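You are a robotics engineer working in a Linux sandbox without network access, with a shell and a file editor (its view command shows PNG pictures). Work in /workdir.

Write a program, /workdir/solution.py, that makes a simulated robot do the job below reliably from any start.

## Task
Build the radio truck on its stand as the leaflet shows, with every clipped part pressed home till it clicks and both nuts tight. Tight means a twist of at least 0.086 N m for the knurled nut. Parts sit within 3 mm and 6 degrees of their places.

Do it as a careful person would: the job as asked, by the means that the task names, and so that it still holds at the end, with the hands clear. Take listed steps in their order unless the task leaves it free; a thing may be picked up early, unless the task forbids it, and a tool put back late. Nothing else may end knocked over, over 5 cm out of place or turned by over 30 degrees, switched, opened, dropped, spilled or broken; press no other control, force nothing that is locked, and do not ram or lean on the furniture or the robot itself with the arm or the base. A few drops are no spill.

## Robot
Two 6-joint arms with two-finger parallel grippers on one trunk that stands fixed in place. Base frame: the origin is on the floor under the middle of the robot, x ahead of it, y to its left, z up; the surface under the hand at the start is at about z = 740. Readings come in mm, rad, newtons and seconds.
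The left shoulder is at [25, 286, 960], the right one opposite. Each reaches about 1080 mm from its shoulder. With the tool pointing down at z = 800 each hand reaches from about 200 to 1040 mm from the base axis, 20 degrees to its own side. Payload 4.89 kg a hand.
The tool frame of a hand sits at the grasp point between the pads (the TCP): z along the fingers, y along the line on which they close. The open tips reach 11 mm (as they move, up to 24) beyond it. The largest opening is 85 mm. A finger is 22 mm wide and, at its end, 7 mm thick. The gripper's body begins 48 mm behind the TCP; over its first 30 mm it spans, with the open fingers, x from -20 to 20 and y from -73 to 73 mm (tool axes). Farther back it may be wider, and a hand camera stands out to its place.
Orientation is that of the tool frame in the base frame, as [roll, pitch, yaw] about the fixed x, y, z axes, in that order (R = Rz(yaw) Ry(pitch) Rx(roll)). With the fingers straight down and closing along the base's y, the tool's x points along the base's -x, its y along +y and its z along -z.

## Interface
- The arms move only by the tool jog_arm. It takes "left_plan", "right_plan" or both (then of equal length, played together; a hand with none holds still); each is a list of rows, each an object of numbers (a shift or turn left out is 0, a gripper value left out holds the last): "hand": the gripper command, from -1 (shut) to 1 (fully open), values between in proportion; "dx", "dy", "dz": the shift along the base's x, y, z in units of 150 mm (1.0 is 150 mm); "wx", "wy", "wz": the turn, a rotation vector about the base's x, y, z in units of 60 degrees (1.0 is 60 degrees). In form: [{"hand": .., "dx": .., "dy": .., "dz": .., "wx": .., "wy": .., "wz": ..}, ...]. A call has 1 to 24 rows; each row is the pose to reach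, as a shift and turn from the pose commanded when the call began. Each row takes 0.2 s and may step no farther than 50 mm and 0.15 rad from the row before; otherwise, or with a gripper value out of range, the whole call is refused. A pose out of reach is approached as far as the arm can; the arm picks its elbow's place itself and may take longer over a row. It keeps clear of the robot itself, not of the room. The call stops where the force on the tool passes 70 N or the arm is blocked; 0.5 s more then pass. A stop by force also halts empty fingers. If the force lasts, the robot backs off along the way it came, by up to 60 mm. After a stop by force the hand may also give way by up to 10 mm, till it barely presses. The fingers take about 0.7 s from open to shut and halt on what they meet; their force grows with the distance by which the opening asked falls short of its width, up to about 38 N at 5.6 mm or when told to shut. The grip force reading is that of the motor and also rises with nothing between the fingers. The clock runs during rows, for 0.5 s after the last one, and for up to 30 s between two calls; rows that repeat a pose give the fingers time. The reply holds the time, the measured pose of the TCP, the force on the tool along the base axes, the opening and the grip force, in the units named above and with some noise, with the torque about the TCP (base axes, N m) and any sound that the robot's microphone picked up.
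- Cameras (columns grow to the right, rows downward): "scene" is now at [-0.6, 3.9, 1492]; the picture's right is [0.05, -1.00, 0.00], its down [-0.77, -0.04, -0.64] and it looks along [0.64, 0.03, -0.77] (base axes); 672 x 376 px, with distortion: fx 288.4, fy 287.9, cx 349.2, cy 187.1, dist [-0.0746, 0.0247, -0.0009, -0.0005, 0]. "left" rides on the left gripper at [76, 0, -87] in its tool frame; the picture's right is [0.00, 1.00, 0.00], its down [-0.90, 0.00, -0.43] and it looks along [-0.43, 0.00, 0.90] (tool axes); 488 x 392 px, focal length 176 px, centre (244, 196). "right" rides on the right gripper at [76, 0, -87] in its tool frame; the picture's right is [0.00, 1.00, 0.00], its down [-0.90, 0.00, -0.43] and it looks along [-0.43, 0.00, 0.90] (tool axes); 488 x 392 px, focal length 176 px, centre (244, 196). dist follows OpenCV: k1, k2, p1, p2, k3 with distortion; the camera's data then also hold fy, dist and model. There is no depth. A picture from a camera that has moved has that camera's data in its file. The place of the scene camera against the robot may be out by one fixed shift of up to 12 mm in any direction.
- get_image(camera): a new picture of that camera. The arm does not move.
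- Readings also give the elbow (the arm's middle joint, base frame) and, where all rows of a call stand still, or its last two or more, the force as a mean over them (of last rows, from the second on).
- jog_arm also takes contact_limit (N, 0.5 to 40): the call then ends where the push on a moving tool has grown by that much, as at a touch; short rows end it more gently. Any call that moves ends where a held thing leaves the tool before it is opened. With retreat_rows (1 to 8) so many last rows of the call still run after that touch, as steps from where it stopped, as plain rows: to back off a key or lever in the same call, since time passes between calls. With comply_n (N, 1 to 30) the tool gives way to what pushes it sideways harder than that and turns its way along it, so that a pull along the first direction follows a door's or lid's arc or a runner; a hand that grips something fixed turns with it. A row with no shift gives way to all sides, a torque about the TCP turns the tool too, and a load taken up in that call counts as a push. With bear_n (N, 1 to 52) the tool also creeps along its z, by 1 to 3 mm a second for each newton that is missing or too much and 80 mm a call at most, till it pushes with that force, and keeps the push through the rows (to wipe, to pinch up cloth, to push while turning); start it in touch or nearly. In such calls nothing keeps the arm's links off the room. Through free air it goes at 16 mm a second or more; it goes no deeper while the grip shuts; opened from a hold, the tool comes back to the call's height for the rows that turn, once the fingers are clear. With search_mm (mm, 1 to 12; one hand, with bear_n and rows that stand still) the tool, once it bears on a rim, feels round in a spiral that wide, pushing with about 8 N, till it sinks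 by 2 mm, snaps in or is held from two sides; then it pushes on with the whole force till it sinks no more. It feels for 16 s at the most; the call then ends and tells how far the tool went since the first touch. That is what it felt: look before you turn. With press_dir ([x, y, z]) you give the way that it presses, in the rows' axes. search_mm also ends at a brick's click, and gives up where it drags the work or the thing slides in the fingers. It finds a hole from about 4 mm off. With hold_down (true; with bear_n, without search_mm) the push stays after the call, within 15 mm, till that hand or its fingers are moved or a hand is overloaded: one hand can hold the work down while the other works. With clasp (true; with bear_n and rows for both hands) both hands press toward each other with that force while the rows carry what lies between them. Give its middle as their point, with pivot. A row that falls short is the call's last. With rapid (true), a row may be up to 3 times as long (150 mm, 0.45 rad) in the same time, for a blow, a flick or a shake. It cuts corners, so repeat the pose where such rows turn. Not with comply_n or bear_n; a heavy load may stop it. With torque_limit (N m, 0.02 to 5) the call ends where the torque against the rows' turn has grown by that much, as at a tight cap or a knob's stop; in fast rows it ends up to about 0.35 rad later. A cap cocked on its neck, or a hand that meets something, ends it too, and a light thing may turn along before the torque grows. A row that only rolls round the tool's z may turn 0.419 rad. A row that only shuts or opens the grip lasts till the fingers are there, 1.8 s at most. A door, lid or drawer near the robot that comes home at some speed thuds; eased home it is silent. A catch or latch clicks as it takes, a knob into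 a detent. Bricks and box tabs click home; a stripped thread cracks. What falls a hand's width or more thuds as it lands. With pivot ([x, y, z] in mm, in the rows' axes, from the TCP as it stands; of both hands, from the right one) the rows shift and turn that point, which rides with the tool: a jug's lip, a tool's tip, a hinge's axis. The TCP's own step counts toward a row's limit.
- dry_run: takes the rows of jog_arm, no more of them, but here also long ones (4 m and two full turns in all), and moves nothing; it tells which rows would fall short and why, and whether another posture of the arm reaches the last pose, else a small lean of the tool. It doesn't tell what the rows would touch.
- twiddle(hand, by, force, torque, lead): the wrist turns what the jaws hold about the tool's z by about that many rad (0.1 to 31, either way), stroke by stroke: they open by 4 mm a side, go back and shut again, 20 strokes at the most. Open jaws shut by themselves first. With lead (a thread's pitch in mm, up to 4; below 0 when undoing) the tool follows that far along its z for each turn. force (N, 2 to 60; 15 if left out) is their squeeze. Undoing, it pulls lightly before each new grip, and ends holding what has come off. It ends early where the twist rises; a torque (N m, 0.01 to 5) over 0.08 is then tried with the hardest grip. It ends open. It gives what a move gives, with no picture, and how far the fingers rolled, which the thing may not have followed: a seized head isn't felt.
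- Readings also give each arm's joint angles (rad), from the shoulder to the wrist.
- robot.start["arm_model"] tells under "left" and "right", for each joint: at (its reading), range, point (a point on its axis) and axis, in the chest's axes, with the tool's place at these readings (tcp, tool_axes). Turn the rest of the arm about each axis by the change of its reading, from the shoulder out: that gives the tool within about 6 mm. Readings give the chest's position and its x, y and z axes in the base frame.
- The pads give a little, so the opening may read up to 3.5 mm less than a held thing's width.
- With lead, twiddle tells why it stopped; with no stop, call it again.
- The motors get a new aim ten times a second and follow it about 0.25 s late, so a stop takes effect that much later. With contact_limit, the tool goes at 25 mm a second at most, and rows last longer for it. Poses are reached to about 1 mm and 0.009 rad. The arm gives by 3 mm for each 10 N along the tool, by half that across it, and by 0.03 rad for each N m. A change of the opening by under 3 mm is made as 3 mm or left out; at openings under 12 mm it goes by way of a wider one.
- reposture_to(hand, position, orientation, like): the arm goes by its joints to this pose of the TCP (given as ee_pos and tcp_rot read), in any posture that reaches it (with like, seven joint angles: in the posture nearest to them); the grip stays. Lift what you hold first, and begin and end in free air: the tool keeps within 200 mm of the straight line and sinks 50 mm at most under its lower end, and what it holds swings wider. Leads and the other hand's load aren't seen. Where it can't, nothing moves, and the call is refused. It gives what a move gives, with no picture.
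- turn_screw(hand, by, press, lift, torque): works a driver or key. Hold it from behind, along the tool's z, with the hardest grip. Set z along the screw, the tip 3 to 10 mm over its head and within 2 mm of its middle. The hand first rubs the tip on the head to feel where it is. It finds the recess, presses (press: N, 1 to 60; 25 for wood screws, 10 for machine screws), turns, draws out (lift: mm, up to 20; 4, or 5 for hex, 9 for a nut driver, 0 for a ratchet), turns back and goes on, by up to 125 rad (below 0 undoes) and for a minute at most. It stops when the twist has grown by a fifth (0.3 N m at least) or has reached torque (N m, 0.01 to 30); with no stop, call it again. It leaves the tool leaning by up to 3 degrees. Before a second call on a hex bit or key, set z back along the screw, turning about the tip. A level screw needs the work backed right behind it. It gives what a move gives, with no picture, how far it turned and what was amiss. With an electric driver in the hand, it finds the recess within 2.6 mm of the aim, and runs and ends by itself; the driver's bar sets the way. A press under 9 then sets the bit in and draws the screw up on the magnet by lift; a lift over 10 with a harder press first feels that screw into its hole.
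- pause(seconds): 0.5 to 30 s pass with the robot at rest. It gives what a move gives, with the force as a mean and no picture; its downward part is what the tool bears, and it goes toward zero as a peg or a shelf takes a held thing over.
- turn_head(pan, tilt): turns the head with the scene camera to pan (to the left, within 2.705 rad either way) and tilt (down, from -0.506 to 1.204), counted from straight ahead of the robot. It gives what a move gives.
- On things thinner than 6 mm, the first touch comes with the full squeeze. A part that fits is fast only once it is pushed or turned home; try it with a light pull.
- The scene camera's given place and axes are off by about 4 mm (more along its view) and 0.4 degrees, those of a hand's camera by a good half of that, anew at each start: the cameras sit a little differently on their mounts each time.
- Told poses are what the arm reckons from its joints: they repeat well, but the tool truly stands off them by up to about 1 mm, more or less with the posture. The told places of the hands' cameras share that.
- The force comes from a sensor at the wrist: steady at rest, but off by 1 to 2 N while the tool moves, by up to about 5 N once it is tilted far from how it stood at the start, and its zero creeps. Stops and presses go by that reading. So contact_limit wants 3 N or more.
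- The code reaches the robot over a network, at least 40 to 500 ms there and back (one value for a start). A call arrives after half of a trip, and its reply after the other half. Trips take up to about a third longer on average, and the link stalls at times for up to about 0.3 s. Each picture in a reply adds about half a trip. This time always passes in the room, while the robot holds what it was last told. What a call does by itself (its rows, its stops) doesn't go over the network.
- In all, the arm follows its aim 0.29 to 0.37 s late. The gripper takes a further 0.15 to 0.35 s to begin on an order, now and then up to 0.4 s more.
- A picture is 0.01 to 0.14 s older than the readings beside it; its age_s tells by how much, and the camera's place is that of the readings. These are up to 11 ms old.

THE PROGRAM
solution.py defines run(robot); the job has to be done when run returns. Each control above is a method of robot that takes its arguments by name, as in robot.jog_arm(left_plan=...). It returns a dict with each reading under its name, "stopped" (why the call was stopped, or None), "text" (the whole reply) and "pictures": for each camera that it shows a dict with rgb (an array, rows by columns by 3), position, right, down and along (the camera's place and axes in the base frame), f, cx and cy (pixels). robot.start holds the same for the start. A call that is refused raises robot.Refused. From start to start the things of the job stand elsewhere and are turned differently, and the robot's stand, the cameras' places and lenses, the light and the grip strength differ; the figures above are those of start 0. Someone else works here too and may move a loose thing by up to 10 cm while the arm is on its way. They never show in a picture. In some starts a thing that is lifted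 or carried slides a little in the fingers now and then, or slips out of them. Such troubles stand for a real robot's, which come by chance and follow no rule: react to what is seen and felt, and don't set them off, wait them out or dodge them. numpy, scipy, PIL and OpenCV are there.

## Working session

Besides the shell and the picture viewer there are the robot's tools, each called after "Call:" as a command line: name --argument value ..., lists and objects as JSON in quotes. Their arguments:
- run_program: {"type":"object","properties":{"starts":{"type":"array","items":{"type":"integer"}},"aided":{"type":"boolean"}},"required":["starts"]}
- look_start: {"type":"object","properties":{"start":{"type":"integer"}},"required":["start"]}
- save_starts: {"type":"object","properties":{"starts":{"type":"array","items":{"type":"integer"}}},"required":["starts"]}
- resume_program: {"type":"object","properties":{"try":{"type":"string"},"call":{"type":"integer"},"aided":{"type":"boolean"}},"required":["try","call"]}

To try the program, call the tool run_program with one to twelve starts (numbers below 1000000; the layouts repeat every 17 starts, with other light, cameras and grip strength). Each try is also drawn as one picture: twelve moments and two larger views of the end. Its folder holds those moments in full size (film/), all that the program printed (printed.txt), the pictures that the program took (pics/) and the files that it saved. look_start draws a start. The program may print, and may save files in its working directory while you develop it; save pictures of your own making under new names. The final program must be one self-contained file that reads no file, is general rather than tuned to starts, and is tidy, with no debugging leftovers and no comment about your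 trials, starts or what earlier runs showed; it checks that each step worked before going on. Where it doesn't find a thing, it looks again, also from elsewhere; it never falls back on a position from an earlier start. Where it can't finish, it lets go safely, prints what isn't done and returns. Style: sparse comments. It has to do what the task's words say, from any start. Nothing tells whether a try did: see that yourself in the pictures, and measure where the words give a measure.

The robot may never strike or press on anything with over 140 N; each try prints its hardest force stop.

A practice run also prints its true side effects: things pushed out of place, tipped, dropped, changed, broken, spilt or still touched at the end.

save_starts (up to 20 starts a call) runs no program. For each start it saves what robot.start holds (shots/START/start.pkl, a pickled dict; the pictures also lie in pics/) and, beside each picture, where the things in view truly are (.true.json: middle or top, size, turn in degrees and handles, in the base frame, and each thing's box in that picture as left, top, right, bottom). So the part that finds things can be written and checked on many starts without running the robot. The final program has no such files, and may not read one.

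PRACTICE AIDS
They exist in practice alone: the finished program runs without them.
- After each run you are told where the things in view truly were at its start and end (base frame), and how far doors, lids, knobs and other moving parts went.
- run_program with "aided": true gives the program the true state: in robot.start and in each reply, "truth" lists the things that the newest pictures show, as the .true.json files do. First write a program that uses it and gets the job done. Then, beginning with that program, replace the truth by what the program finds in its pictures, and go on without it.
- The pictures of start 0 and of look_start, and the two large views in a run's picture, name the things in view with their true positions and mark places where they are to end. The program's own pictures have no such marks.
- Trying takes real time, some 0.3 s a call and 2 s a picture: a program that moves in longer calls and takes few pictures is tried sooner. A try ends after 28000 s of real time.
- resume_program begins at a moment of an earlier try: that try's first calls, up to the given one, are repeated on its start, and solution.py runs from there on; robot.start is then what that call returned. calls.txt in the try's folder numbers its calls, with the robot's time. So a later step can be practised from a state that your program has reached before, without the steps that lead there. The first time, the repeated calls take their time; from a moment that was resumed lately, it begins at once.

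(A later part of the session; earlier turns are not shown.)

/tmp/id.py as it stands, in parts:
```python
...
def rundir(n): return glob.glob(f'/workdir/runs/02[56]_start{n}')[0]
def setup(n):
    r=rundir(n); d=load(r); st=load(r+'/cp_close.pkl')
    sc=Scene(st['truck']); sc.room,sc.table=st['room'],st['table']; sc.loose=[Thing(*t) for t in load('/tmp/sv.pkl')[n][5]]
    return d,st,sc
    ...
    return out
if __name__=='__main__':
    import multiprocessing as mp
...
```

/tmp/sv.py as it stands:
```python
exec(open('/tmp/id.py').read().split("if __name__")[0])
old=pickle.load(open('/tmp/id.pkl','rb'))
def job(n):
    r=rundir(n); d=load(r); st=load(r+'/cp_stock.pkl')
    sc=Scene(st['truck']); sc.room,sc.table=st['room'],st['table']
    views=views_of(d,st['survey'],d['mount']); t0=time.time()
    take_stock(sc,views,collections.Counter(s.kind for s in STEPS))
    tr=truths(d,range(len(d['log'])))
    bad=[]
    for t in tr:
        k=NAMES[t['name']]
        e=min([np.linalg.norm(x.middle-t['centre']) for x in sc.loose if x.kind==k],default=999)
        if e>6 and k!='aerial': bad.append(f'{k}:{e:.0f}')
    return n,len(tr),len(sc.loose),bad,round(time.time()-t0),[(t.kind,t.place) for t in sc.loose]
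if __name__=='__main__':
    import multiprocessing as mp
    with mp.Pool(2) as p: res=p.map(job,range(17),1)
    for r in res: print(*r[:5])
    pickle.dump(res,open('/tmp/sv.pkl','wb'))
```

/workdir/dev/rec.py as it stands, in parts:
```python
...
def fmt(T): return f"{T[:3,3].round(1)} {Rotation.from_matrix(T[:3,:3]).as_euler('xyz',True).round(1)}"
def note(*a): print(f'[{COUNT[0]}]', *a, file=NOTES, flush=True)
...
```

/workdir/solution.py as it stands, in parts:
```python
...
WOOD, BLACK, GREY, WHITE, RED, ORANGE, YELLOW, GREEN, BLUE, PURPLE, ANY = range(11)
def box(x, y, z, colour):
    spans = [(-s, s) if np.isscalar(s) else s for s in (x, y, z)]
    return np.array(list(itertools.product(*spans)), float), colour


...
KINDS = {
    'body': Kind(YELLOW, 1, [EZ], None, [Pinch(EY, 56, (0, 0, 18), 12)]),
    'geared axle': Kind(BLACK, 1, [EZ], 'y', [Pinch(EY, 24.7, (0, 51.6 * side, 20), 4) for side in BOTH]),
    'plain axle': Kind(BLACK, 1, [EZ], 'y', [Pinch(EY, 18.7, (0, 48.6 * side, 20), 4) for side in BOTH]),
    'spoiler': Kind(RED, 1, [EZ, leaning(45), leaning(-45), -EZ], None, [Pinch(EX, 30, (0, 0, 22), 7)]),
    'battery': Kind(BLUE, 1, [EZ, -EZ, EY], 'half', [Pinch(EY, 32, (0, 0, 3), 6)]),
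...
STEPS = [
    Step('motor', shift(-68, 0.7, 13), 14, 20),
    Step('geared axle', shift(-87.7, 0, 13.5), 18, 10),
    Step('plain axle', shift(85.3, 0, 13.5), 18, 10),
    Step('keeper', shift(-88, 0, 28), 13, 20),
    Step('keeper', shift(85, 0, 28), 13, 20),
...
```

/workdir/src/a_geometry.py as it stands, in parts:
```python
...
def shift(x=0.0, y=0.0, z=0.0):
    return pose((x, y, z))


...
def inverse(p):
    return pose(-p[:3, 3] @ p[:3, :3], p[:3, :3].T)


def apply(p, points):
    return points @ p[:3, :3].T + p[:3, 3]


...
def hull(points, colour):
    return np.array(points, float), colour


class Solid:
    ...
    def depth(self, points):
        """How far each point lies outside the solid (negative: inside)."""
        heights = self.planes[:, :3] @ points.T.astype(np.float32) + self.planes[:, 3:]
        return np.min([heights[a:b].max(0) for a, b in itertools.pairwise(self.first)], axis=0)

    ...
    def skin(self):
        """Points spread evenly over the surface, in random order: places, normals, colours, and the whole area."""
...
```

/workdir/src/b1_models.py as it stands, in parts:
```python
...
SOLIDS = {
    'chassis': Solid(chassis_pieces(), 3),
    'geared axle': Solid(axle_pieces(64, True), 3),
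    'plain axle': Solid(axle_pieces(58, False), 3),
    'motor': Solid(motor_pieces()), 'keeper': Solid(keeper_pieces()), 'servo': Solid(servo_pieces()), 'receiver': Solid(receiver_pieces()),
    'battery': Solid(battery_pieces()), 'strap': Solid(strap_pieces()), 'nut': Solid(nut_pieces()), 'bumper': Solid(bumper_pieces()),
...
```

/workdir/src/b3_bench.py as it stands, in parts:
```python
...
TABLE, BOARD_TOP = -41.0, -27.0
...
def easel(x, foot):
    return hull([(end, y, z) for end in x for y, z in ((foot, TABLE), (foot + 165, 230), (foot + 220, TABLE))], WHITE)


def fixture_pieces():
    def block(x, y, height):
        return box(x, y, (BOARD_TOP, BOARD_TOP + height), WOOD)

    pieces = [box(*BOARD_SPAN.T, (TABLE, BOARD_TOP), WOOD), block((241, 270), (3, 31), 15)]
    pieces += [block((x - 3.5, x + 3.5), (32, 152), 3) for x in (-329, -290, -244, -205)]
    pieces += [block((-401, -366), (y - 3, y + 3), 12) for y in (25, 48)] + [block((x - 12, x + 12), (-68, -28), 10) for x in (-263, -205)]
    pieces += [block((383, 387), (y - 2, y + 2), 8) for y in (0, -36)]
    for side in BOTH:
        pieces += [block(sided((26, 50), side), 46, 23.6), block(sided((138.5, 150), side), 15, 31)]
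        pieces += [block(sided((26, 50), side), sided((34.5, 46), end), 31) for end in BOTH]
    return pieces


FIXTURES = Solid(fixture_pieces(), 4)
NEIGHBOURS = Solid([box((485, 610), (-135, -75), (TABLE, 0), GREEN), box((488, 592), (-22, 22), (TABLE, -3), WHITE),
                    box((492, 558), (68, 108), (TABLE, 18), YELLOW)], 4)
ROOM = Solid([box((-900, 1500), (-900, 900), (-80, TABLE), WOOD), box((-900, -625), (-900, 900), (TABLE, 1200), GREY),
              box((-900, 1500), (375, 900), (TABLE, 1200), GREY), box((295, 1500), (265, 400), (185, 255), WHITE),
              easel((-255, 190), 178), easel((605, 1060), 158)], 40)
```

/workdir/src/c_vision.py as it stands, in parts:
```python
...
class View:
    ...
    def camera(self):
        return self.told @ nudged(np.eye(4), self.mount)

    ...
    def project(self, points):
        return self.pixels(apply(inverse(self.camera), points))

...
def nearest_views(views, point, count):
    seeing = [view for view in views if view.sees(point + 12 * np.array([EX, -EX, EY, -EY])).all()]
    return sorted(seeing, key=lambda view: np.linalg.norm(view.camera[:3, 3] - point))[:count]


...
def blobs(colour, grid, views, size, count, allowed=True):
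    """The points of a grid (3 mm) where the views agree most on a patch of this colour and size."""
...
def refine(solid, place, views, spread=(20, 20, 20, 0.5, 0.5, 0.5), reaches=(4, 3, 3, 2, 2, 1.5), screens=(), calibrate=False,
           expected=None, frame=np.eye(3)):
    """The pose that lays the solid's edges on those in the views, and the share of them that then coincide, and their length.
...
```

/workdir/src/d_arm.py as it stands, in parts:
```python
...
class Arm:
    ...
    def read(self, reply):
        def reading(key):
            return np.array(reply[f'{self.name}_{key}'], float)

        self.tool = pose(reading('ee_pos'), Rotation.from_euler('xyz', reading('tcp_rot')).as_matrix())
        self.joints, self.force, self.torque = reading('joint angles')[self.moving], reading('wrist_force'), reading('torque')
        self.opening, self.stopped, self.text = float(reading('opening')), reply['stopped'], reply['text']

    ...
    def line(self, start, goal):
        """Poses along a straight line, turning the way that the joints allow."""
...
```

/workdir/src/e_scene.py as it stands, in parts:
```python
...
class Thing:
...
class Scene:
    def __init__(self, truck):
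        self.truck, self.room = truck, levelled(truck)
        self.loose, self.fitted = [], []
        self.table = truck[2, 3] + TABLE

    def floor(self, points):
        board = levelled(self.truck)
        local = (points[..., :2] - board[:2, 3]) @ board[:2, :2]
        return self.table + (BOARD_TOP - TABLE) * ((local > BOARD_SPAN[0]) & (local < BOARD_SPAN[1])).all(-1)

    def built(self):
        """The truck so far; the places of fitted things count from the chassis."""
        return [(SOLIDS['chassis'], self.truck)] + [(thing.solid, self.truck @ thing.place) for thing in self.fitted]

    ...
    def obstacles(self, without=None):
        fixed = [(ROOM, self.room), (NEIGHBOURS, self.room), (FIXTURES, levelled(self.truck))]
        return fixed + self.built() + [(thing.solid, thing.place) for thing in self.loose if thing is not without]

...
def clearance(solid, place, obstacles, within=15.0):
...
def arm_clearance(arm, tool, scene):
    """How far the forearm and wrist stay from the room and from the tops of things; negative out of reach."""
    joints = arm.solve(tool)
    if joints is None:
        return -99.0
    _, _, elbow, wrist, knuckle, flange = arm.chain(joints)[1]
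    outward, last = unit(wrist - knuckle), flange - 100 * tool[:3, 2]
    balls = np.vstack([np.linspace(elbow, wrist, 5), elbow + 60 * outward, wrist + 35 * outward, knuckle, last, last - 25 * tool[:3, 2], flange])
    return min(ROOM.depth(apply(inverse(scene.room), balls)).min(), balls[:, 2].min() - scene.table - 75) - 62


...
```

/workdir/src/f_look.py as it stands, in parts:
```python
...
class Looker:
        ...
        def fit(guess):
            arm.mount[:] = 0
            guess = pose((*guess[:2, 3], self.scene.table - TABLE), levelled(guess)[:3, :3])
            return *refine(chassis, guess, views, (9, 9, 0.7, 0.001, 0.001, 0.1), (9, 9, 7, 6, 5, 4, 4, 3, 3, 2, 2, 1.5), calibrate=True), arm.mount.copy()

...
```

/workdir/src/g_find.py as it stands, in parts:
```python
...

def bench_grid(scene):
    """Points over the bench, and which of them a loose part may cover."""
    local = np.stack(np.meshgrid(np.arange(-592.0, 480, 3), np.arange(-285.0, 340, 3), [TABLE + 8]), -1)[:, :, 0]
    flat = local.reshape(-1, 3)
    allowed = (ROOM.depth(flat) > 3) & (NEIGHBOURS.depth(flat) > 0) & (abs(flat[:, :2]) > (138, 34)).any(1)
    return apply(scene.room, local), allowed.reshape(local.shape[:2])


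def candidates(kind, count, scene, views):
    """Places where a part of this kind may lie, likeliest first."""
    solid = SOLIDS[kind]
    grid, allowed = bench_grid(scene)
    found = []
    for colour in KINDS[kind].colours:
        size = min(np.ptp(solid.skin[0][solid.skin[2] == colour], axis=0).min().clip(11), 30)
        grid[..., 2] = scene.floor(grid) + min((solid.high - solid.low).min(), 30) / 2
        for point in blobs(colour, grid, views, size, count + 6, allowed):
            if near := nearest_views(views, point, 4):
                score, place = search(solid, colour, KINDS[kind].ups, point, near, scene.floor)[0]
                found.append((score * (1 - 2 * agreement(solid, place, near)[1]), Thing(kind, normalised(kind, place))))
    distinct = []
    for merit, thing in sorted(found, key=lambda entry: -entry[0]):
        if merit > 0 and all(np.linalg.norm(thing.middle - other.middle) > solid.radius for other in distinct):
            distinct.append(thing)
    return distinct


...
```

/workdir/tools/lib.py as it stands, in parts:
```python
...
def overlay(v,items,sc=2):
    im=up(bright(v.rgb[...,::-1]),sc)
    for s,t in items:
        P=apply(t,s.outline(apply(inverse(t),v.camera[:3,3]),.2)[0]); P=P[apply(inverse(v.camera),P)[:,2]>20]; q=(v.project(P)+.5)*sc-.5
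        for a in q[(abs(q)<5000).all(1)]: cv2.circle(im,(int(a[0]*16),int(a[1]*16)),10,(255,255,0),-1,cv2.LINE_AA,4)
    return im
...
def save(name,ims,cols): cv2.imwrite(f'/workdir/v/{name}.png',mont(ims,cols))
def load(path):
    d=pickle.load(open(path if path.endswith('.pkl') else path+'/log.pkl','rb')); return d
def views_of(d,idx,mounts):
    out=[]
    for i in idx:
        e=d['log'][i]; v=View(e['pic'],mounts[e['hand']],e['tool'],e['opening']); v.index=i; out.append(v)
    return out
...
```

View /workdir/v/a.png

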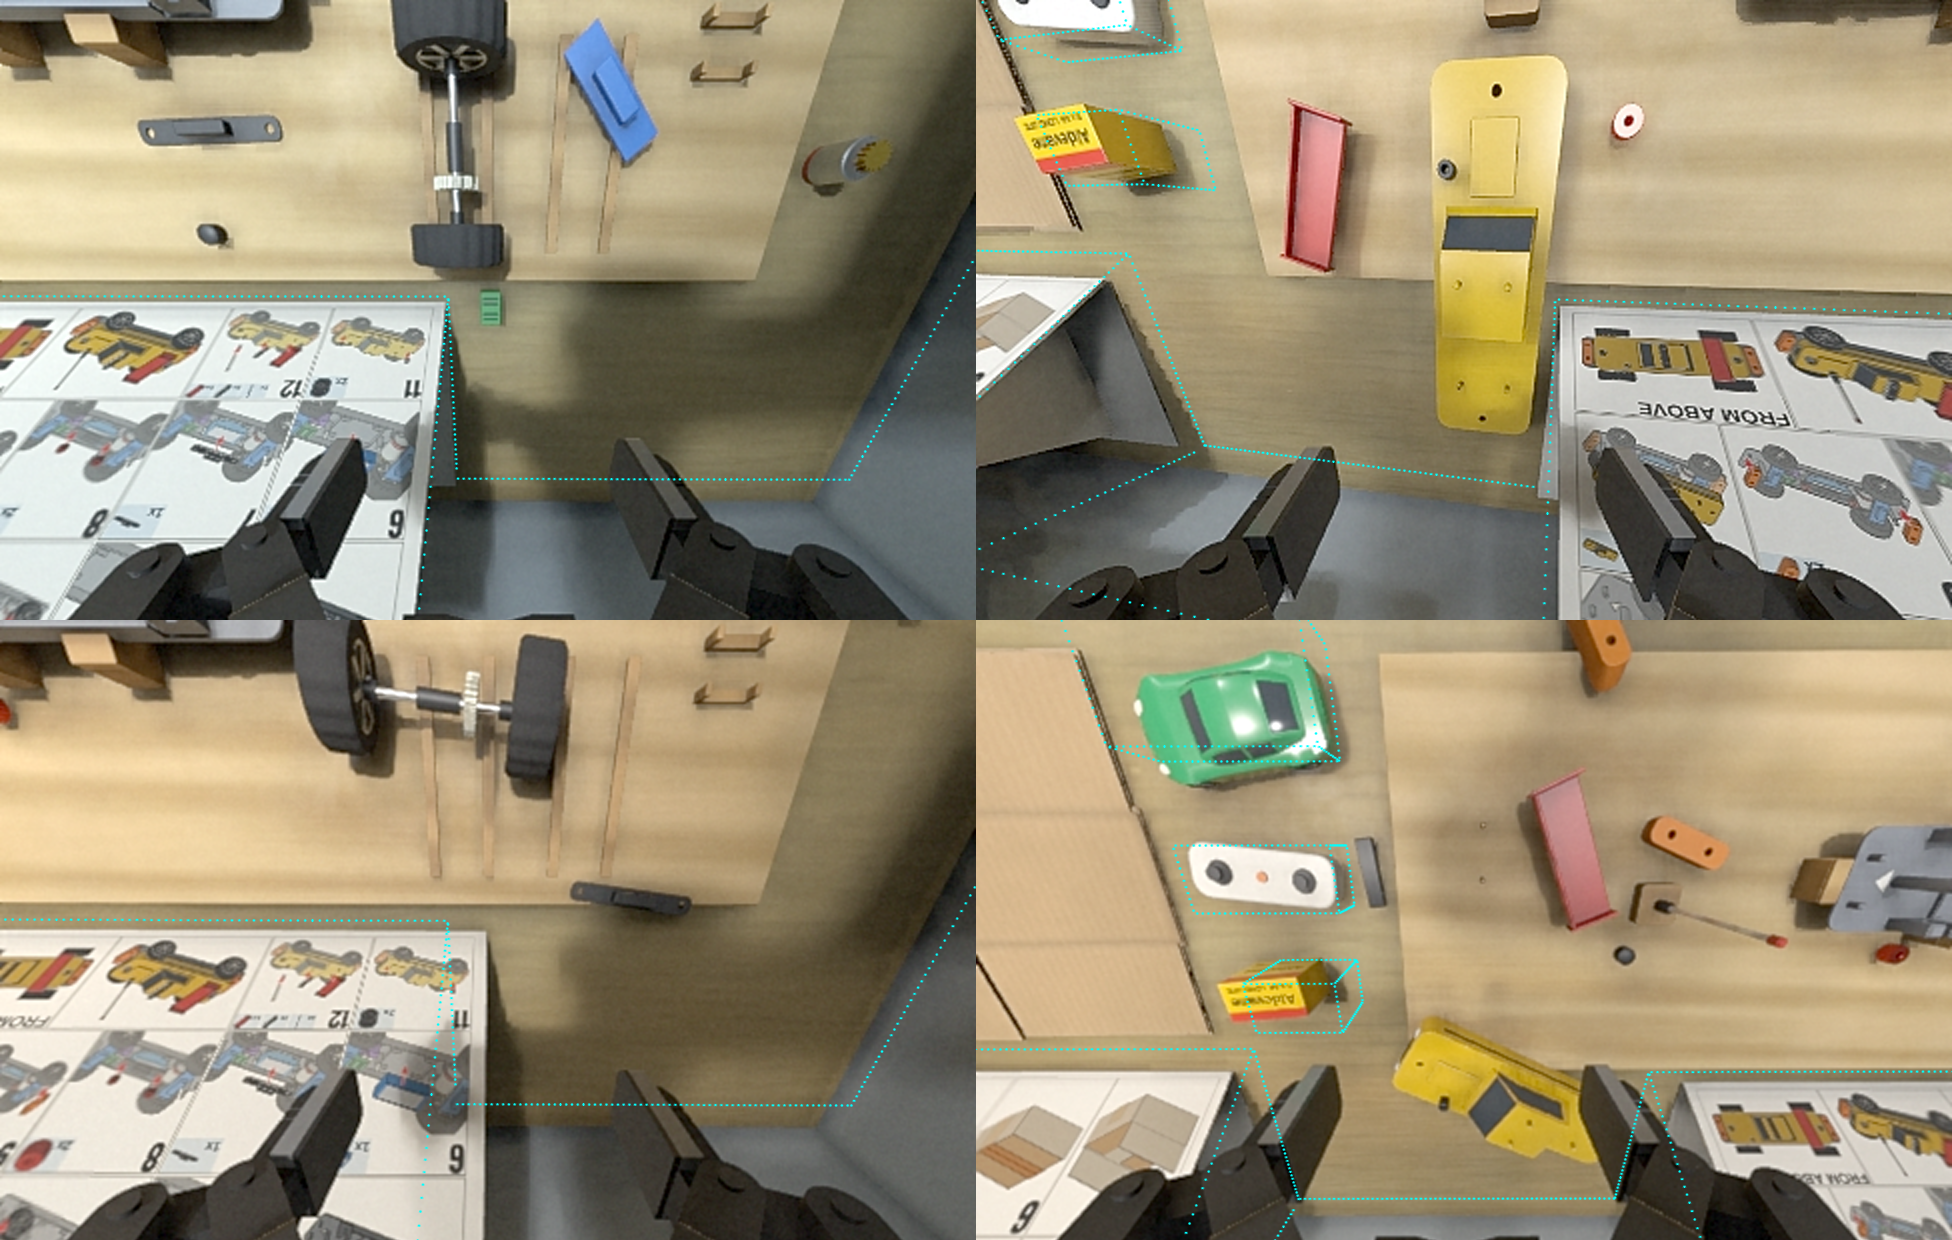

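```bash
cd /workdir; cat > /tmp/a.py <<'E'
exec(open('/tmp/id.py').read().split("if __name__")[0])
def flat(views,T,xr,yr,z,sc):
    X,Y=np.meshgrid(np.arange(xr[0],xr[1],1/sc),np.arange(yr[1],yr[0],-1/sc)); P=apply(T,np.stack([X,Y,np.full_like(X,z)],-1))
    tot=0;w=1e-9
    for v in views:
        q=v.project(P).astype(np.float32); im=cv2.remap(v.rgb[...,::-1].astype(np.float32),q,None,cv2.INTER_CUBIC); f=cv2.remap(v.free,q,None,cv2.INTER_NEAREST)[...,None]*(100/np.linalg.norm(P-v.camera[:3,3],axis=-1,keepdims=True))**30
        l=np.log(im.clip(0)+10); l-=np.log(np.median(v.rgb[...,::-1].reshape(-1,3),0)+10)
        tot=tot+l*f*1e12; w=w+f*1e12
    return np.clip(150+120*tot/w,0,255).astype(np.uint8)
xr,yr,sc=(-640,660),(-200,300),.45
ims=[]
for n in range(17):
    r=rundir(n); d=load(r); st=load(r+'/cp_stock.pkl'); im=flat(views_of(d,st['survey'],d['mount']),st['room'],xr,yr,-41,sc)
    P=lambda x,y:(int((x-xr[0])*sc),int((yr[1]-y)*sc))
    cv2.rectangle(im,P(-211,300),P(211,188),(0,0,255),1); cv2.line(im,P(-595,300),P(-595,-200),(0,0,255),1)
    for p,_ in NEIGHBOURS.pieces: cv2.rectangle(im,P(*p.min(0)[:2]),P(*p.max(0)[:2]),(0,0,255),1)
    cv2.putText(im,str(n),(30,20),0,.7,(0,0,255),2); ims.append(im)
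save('a',ims,3)
E
python /tmp/a.py
```

```text
(no output)
```

View /workdir/v/a.png

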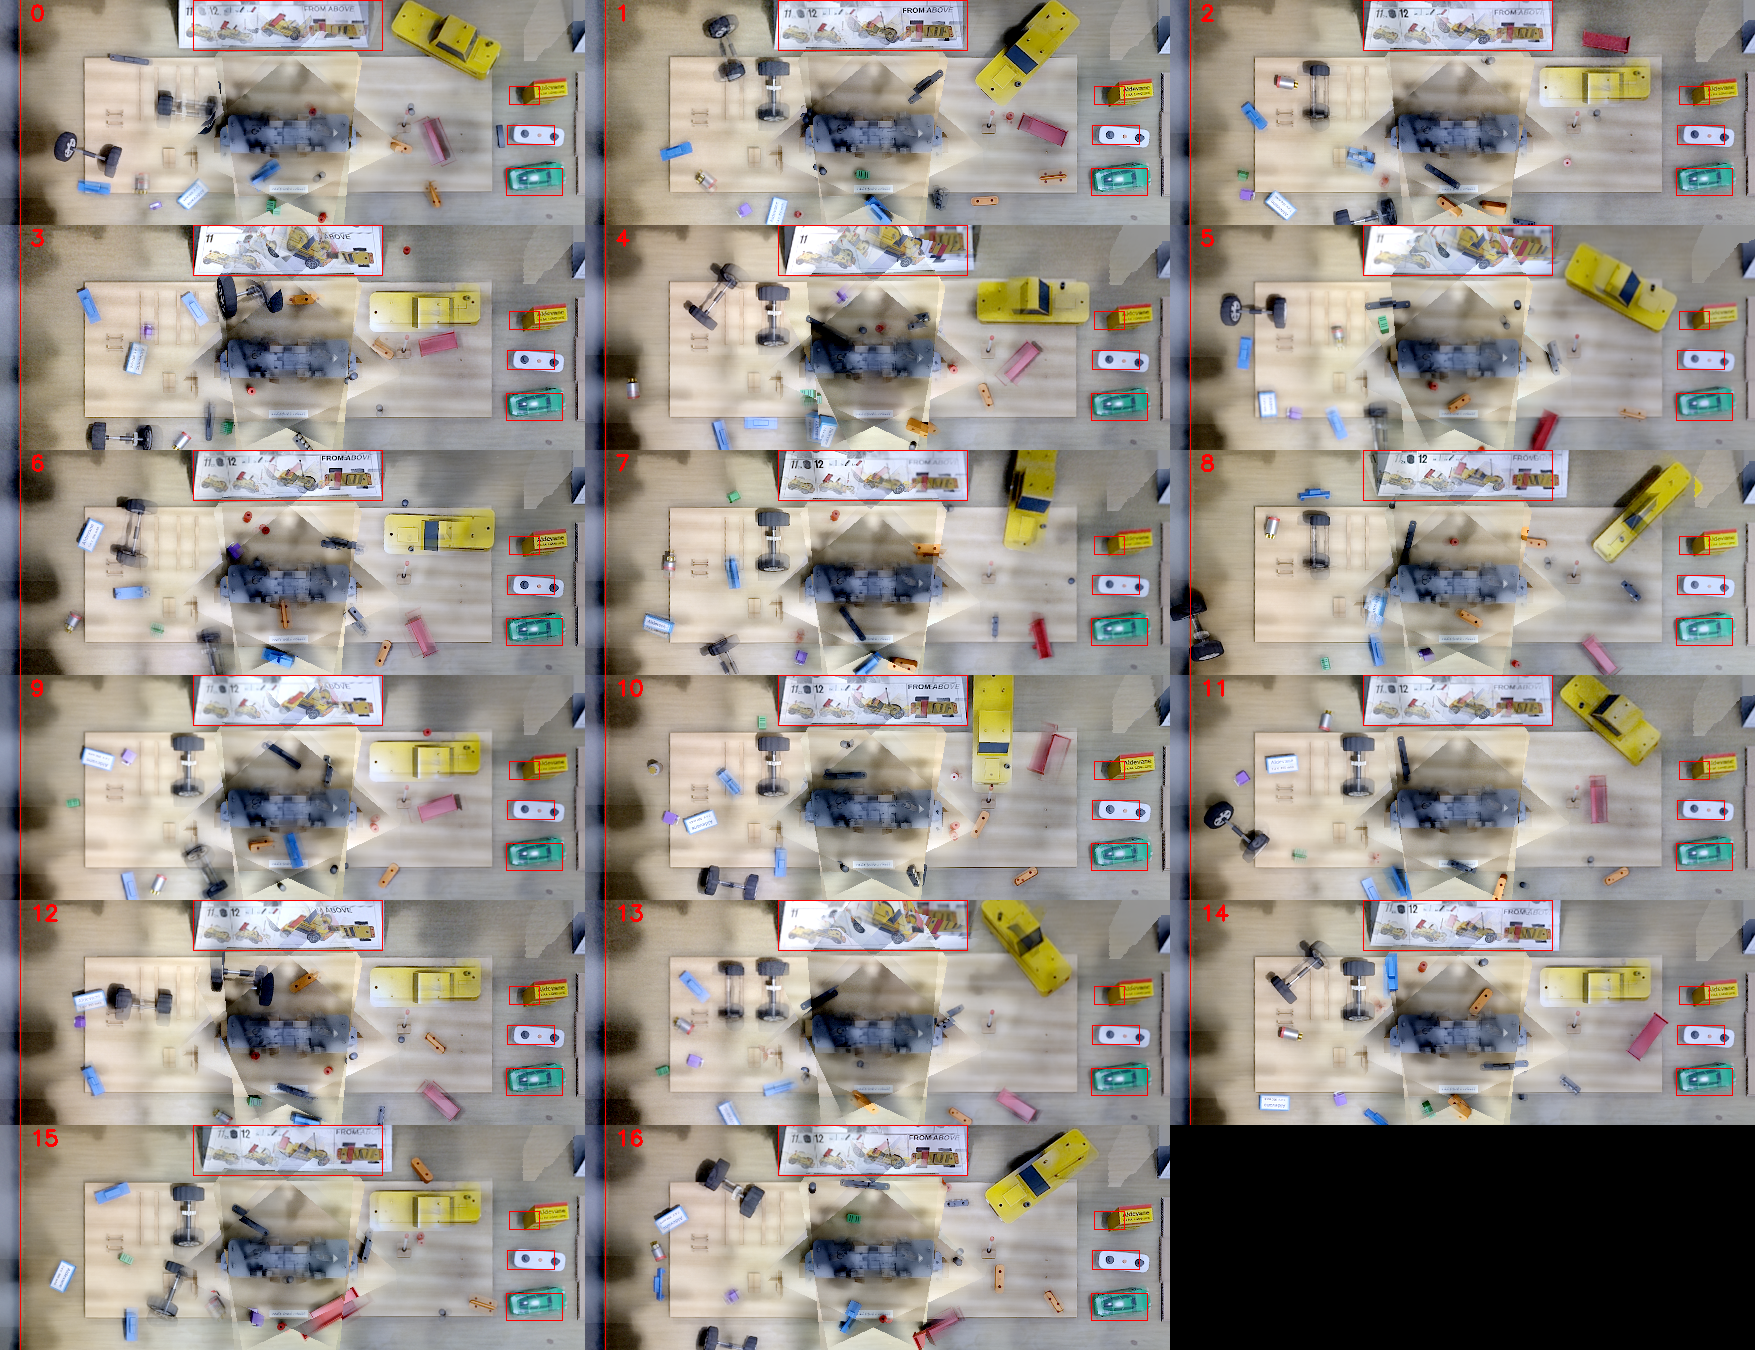

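```bash
cd /workdir; cat > /tmp/a.py <<'E'
exec(open('/tmp/id.py').read().split("if __name__")[0])
def sheet(w,back,up_): return Solid([hull([(x,y,z) for x in (-w,w) for y,z in ((0,0),(back,up_),(back+3,up_),(3,0))],WHITE)],8)
D={}
for n in range(17):
    r=rundir(n); d=load(r); st=load(r+'/cp_stock.pkl'); D[n]=(st['room'],views_of(d,st['survey'],d['mount']))
best=[]
for ang in (14,18,22,26,30,34):
    S=sheet(210,200*np.sin(np.radians(ang)),200*np.cos(np.radians(ang)))
    o=[]
    for n in (10,1,2):
        room,views=D[n]; f=refine(S,room@shift(0,188,TABLE),views,(5,5,3,.1,.001,.02),(5,4,3,2)); o.append(fmt(inverse(room)@f.place)+' %.2f'%f.support)
    print(ang,*o)
room,views=D[10]
ims=[overlay(v,[(sheet(210,297*np.sin(.35),297*np.cos(.35)),room@shift(0,188,TABLE))],1) for v in views_of(load(rundir(10)),range(2,8),load(rundir(10))['mount'])]
save('a',ims,3)
E
python /tmp/a.py
```

```text
14 [  0.4 191.  -38.2] [-0.  -0.3 -0. ] 0.52 [ -3.4 193.4 -44.5] [-0.   0.1  0.4] 0.34 [ -0.2 190.5 -37.7] [-0.1 -0.1 -0. ] 0.61
18 [ -0.1 190.9 -38.3] [-0.  -0.2  0. ] 0.47 [ -2.7 193.3 -44.6] [0.  0.5 0.5] 0.36 [ -0.3 190.5 -37.7] [-0.  -0.2 -0. ] 0.59
22 [ -0.3 191.1 -38.8] [-0.1 -0.8 -0.2] 0.50 [ -3.5 193.  -43.8] [0.  0.7 0.7] 0.33 [ -0.5 190.4 -37.6] [-0.1 -0.2 -0.1] 0.63
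26 [ -0.7 190.4 -37.1] [-0.1 -0.4 -0.1] 0.62 [ -1.8 193.5 -45.1] [-0.   0.2  0.4] 0.35 [ -0.3 190.3 -37.5] [-0.1 -0.1 -0. ] 0.68
30 [ -0.1 189.3 -35.4] [ 0.  -0.3 -0.1] 0.68 [ -2.6 192.8 -42.3] [0.  1.1 0.7] 0.34 [ -0.2 189.1 -35.8] [ 0.  -0.1  0. ] 0.82
34 [  1.  189.8 -36.1] [-0.  -0.6 -0.3] 0.57 [ -2.3 193.3 -43.9] [0.  0.7 0.6] 0.34 [  0.5 189.2 -36. ] [ 0.  -0.2 -0.1] 0.67
```

View /workdir/v/a.png

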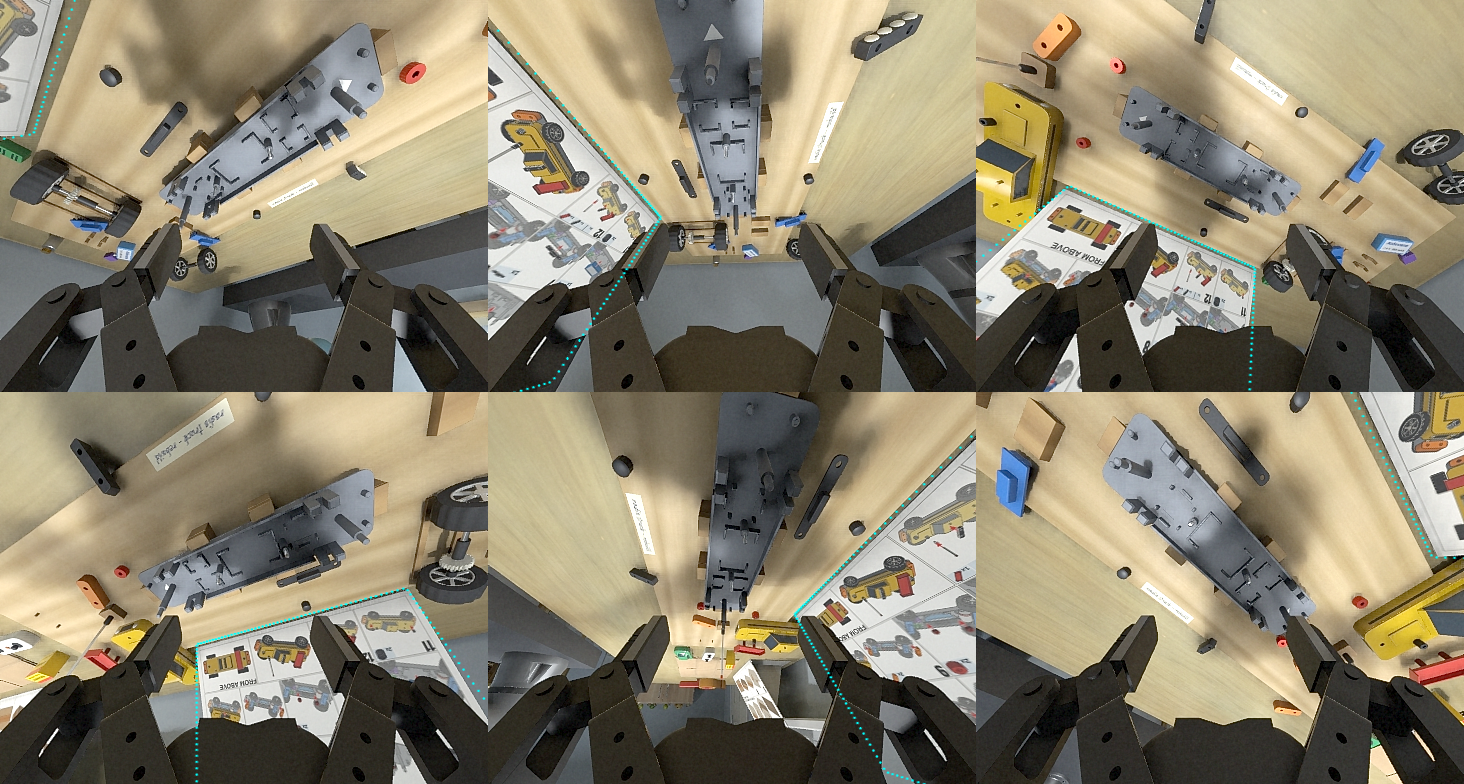

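```bash
cd /workdir; python - <<'E'
def sub(f,a,b,n=1):
    s=open(f).read(); assert s.count(a)>=1,(f,a); open(f,'w').write(s.replace(a,b) if n==0 else s.replace(a,b,n))
s=open('src/b3_bench.py').read()
a=s.index('ROOM = Solid(')
s=s[:a]+'''LEAFLET = Solid([hull([(x, y + back, z - 36) for x in (-210, 210) for y, z in ((0, 0), (125, 216.5)) for back in (0, 3)], WHITE)], 8)
'''
s=s.replace('''def fixture_pieces():''','''def room_solid(leaflet_span, leaflet_foot):
    return Solid([box((-900, 1500), (-900, 900), (-80, TABLE), WOOD), box((-900, -625), (-900, 900), (TABLE, 1200), GREY),
                  box((-900, 1500), (375, 900), (TABLE, 1200), GREY), box((295, 1500), (265, 400), (185, 255), WHITE),
                  easel(leaflet_span, leaflet_foot), easel((590, 1060), 158)], 40)


def fixture_pieces():''')
s=s.replace("((foot, TABLE), (foot + 165, 230), (foot + 220, TABLE))","((foot, TABLE), (foot + 156, 230), (foot + 220, TABLE))")
s=s.replace("box((485, 610), (-135, -75), (TABLE, 0), GREEN)","box((485, 610), (-135, -65), (TABLE, 0), GREEN)")
open('src/b3_bench.py','w').write(s)
f='src/e_scene.py'
sub(f,"        self.table = truck[2, 3] + TABLE\n","        self.table = truck[2, 3] + TABLE\n        self.walls = room_solid((-260, 260), 175)\n")
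sub(f,"(ROOM, self.room)","(self.walls, self.room)")
sub(f,"min(ROOM.depth(","min(scene.walls.depth(")
f='src/g_find.py'
sub(f,"(ROOM.depth(flat) > 3)","(scene.walls.depth(flat) > 0)")
sub(f,"def bench_grid(scene):",'''def find_leaflet(scene, views):
    near = [view for x in (-210, 210) for view in nearest_views(views, apply(scene.room, np.array([x, 190, TABLE])), 3)]
    fits = [refine(LEAFLET, scene.room @ shift(x, y), near, (15, 15, 0.3, 0.001, 0.001, 0.02), (6, 5, 4, 3, 2)) for x in range(-48, 49, 12) for y in (185, 197)]
    best = max(fits, key=lambda fit: fit.support)
    if best.support > 0.55:
        foot = apply(inverse(scene.room) @ best.place, np.array([(-214.0, -6, 0), (214, -6, 0)]))
        scene.walls = room_solid(foot[:, 0], foot[:, 1].min())
    note('leaflet', fmt(inverse(scene.room) @ best.place), best.support)


def bench_grid(scene):''')
s=open(f).read()
a=s.index("    for colour in KINDS[kind].colours:"); b=s.index("        for point in blobs(")
s=s[:a]+'''    for colour, side in zip(KINDS[kind].colours, (min(solid.high - solid.low), max(solid.high - solid.low))):
        size = min(np.ptp(solid.skin[0][solid.skin[2] == colour], axis=0).min().clip(11), 30)
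        grid[..., 2] = scene.floor(grid) + min(side, 60) - min(size, side) / 2
'''+s[b:]
open(f,'w').write(s)
E
sed -i "s/    take_stock(sc,views,/    find_leaflet(sc,views); take_stock(sc,views,/; s/^old=.*/def note(*a): print(*a)/" /tmp/sv.py
export OMP_NUM_THREADS=1; python /tmp/sv.py | grep -v "\['spoiler:[0-9]*'\]"
```

```text
leaflet [-10.9 191.1   0.3] [ 0.  -0.   0.4] 0.8851270368760507
leaflet [ -0.2 189.    0.2] [ 0.  -0.   0.1] 0.9024527742948596
leaflet [ 13.7 192.7   0.3] [0.  0.  1.2] 0.8437621433818563
leaflet [  0.2 189.    0.1] [-0.  0.  0.] 0.8565217870252376
leaflet [ -0.2 189.2   0.3] [-0.  0. -0.] 0.8084506389823088
leaflet [ -0.9 188.9   0.3] [0.  0.  0.1] 0.820143811256761
leaflet [ -0.5 189.5   0.4] [-0. -0. -0.] 0.7487863797054817
leaflet [ 19.5 196.3   0.4] [-0.  -0.1 -0.3] 0.6906554111462274
leaflet [-32.7 193.9   0.2] [-0.  -0.   0.1] 0.8109533305504082
leaflet [ -0.4 189.3   0.1] [-0.  0.  0.] 0.8661098327742377
leaflet [ -0.4 189.    0.2] [-0.  -0.   0.1] 0.7606212310177284
leaflet [ -3.7 193.8   0.2] [ 0.  -0.   1.1] 0.7733205478026168
leaflet [ 29.5 196.2   0.2] [ 0.   0.  -0.5] 0.854283204573482
leaflet [ -0.6 189.1   0.6] [ 0.  -0.1  0. ] 0.7910467195940326
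leaflet [  2.1 191.3   0.1] [-0.  -0.   0.1] 0.7660345844410346
leaflet [ 13.3 192.9   0. ] [-0.   0.  -1.6] 0.8576958241953562
leaflet [  0.  189.1   0.3] [ 0.   0.  -0.1] 0.870119171439593
3 19 19 ['spoiler:10', 'body:89'] 13
5 18 19 [] 13
6 18 19 ['servo:6', 'spoiler:11'] 13
7 18 19 ['stopper:315'] 15
8 17 19 ['servo:7', 'spoiler:15'] 13
10 19 19 ['bumper:7'] 14
```

```bash
cd /workdir; grep -h -i -A3 "twiddle" runs/01[3-7]_start0/notes.txt | cut -c1-330 | head -24; python - <<'E'
exec(open('/tmp/id.py').read().split("if __name__")[0])
res=pickle.load(open('/tmp/id.pkl','rb'))
for n in range(17):
    d,st,sc=setup(n); out=[]
    things=[Thing(r['kind'],r['fits'][0][0]) for r in res if r['n']==n and r['fits'][0][2]>.45 and not (r['extra'] and r['kind']=='stopper' and abs(r['fits'][0][0][2,2])<.9) and (r['fits'][0][1]>.2 or r['kind']=='aerial')]
    for t in things:
        if t.kind=='aerial': continue
        g0=min(clearance(t.solid,shift(z=z)@t.place,sc.built()+[(Solid(FIXTURES.pieces[-8:]),sc.truck)],40) for z in (0,10,20,30,45))
        g1=min(clearance(t.solid,shift(z=z)@t.place,[(SOLIDS[s.kind],sc.truck@s.seat) for s in STEPS if 'axle' in s.kind or s.kind=='body'],40) for z in (0,15,30,45,60))
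        g2=min(clearance(t.solid,shift(z=z)@t.place,[(o.solid,o.place) for o in things if o is not t],40) for z in (0,10,20))
        if g0<15 or g1<20 or g2<6: out.append(f"{t.kind}({g0:.0f},{g1:.0f},{g2:.0f})")
    print(n,len(things),*out)
E
```

```text
[417]     twiddle {'hand': 'right', 'by': 6.28, 'force': 15, 'lead': 0.8, 'torque': 0.11} ->  | fingers rolled: 6.283 strokes: 3
[417] twiddled [-46.8   0.   31.3] [  -0.2    0.  -179.7] [-0.3  0.3  0.5] 24.5
[419]     twiddle {'hand': 'right', 'by': 6.28, 'force': 15, 'lead': 0.8, 'torque': 0.11} ->  | fingers rolled: 6.283 strokes: 3
[419] twiddled [-46.9   0.   30.8] [  -0.4    0.2 -179.4] [-0.1  0.7  0.6] 24.5
[421]     twiddle {'hand': 'right', 'by': 6.28, 'force': 15, 'lead': 0.8, 'torque': 0.11} ->  | fingers rolled: 6.283 strokes: 3
[421] twiddled [-46.9  -0.2  29.7] [  -0.1    0.3 -179.1] [0.  0.8 0.4] 24.8
[423]     twiddle {'hand': 'right', 'by': 6.28, 'force': 15, 'lead': 0.8, 'torque': 0.11} ->  | fingers rolled: 6.283 strokes: 3
[423] twiddled [-46.6   0.3  29. ] [  -0.1    0.7 -178.9] [-0.2  0.8  0.4] 24.8
[425]     twiddle {'hand': 'right', 'by': 6.28, 'force': 15, 'lead': 0.8, 'torque': 0.11} ->  | fingers rolled: 6.283 strokes: 3
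[425] twiddled [-46.   -0.   28.1] [   0.3    0.8 -178.1] [0.2 0.6 0.3] 24.5
[427]     twiddle {'hand': 'right', 'by': 6.28, 'force': 15, 'lead': 0.8, 'torque': 0.11} ->  | fingers rolled: 6.283 strokes: 3
[427] twiddled [-46.9  -0.2  27.4] [   0.7    0.7 -177.9] [0.3 0.4 0.2] 24.5
--
[428]     twiddle {'hand': 'right', 'by': 12, 'force': 15, 'lead': 0.7, 'torque': 0.11} -> the twist at the wrist rose to the torque asked for | fingers rolled: 0.14 strokes: 2 stopped: the twist at the wrist rose to the torque asked for
[428] twiddled [-47.2   0.2  27.7] [ -0.2  -0.8 -20.6] [-0.1  0.5  0.3] 24.5 {'stopped': 'the twist at the wrist rose to the torque asked for', 'time': 1108.2, 'fingers rolled': 0.14, 'strokes': 2, 'truth': [{'name': 'geared axle', 'centre': [582.0, 127.0, 794.0], 'size': [59.0, 128.0, 59.0], 'yaw': -90.0, 'tilt': 11, 'foot_top_
[430]     twiddle {'hand': 'right', 'by': 12, 'force': 15, 'lead': 0.7, 'torque': 0.11} -> the twist at the wrist rose to the torque asked for | fingers rolled: 0.0 strokes: 2 stopped: the twist at the wrist rose to the torque asked for
[430] twiddled [-47.3   0.3  27.8] [ -0.2  -0.8 -24.9] [0.  0.4 0.7] 24.5 {'stopped': 'the twist at the wrist rose to the torque asked for', 'time': 1121.8, 'fingers rolled': 0.0, 'strokes': 2, 'truth': [{'name': 'geared axle', 'centre': [581.0, 127.0, 794.0], 'size': [59.0, 128.0, 59.0], 'yaw': -89.0, 'tilt': 11, 'foot_top_z': 
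[432]     twiddle {'hand': 'right', 'by': 12, 'force': 15, 'lead': 0.7, 'torque': 0.11} -> the twist at the wrist rose to the torque asked for | fingers rolled: 0.0 strokes: 2 stopped: the twist at the wrist rose to the torque asked for
[432] twiddled [-47.3   0.3  27.9] [ -0.2  -0.8 -28.4] [0.2 0.6 0.8] 24.8 {'stopped': 'the twist at the wrist rose to the torque asked for', 'time': 1135.0, 'fingers rolled': 0.0, 'strokes': 2, 'truth': [{'name': 'geared axle', 'centre': [581.0, 127.0, 794.0], 'size': [59.0, 128.0, 59.0], 'yaw': -89.0, 'tilt': 11, 'foot_top_z': 
[440] checkpoint 10
0 19 geared axle(9,34,40) keeper(8,9,32) nut(4,-7,40)
1 19 stopper(6,18,40) stopper(32,2,40) strap(29,13,40)
2 19 strap(17,-4,28)
3 19 plain axle(40,17,28) nut(20,-10,40) stopper(1,13,40) body(25,1,16)
4 19 receiver(33,5,20) strap(4,-12,33) lamp bar(28,11,40) nut(9,40,40)
5 19 nut(8,-11,40) stopper(38,14,28)
6 19 servo(11,-5,22) stopper(14,-12,22) bumper(4,-0,40) strap(38,19,40) lamp bar(15,9,40)
7 18 strap(11,-12,35) bumper(25,2,40)
8 18 battery(4,23,21) strap(7,-4,40) bumper(14,19,40)
9 19 bumper(17,1,30) keeper(10,13,30) lamp bar(19,-3,40)
10 19 strap(25,6,40)
11 19 strap(25,-4,40)
12 19 plain axle(26,9,40) nut(5,-12,40) nut(31,6,30) stopper(12,14,30)
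13 19 strap(21,4,34) stopper(14,19,40) lamp bar(-0,17,40)
14 19 bumper(5,6,40) strap(14,1,40)
15 19 strap(11,-2,40) stopper(8,4,40) spoiler(23,12,40) lamp bar(0,26,26)
16 19
```

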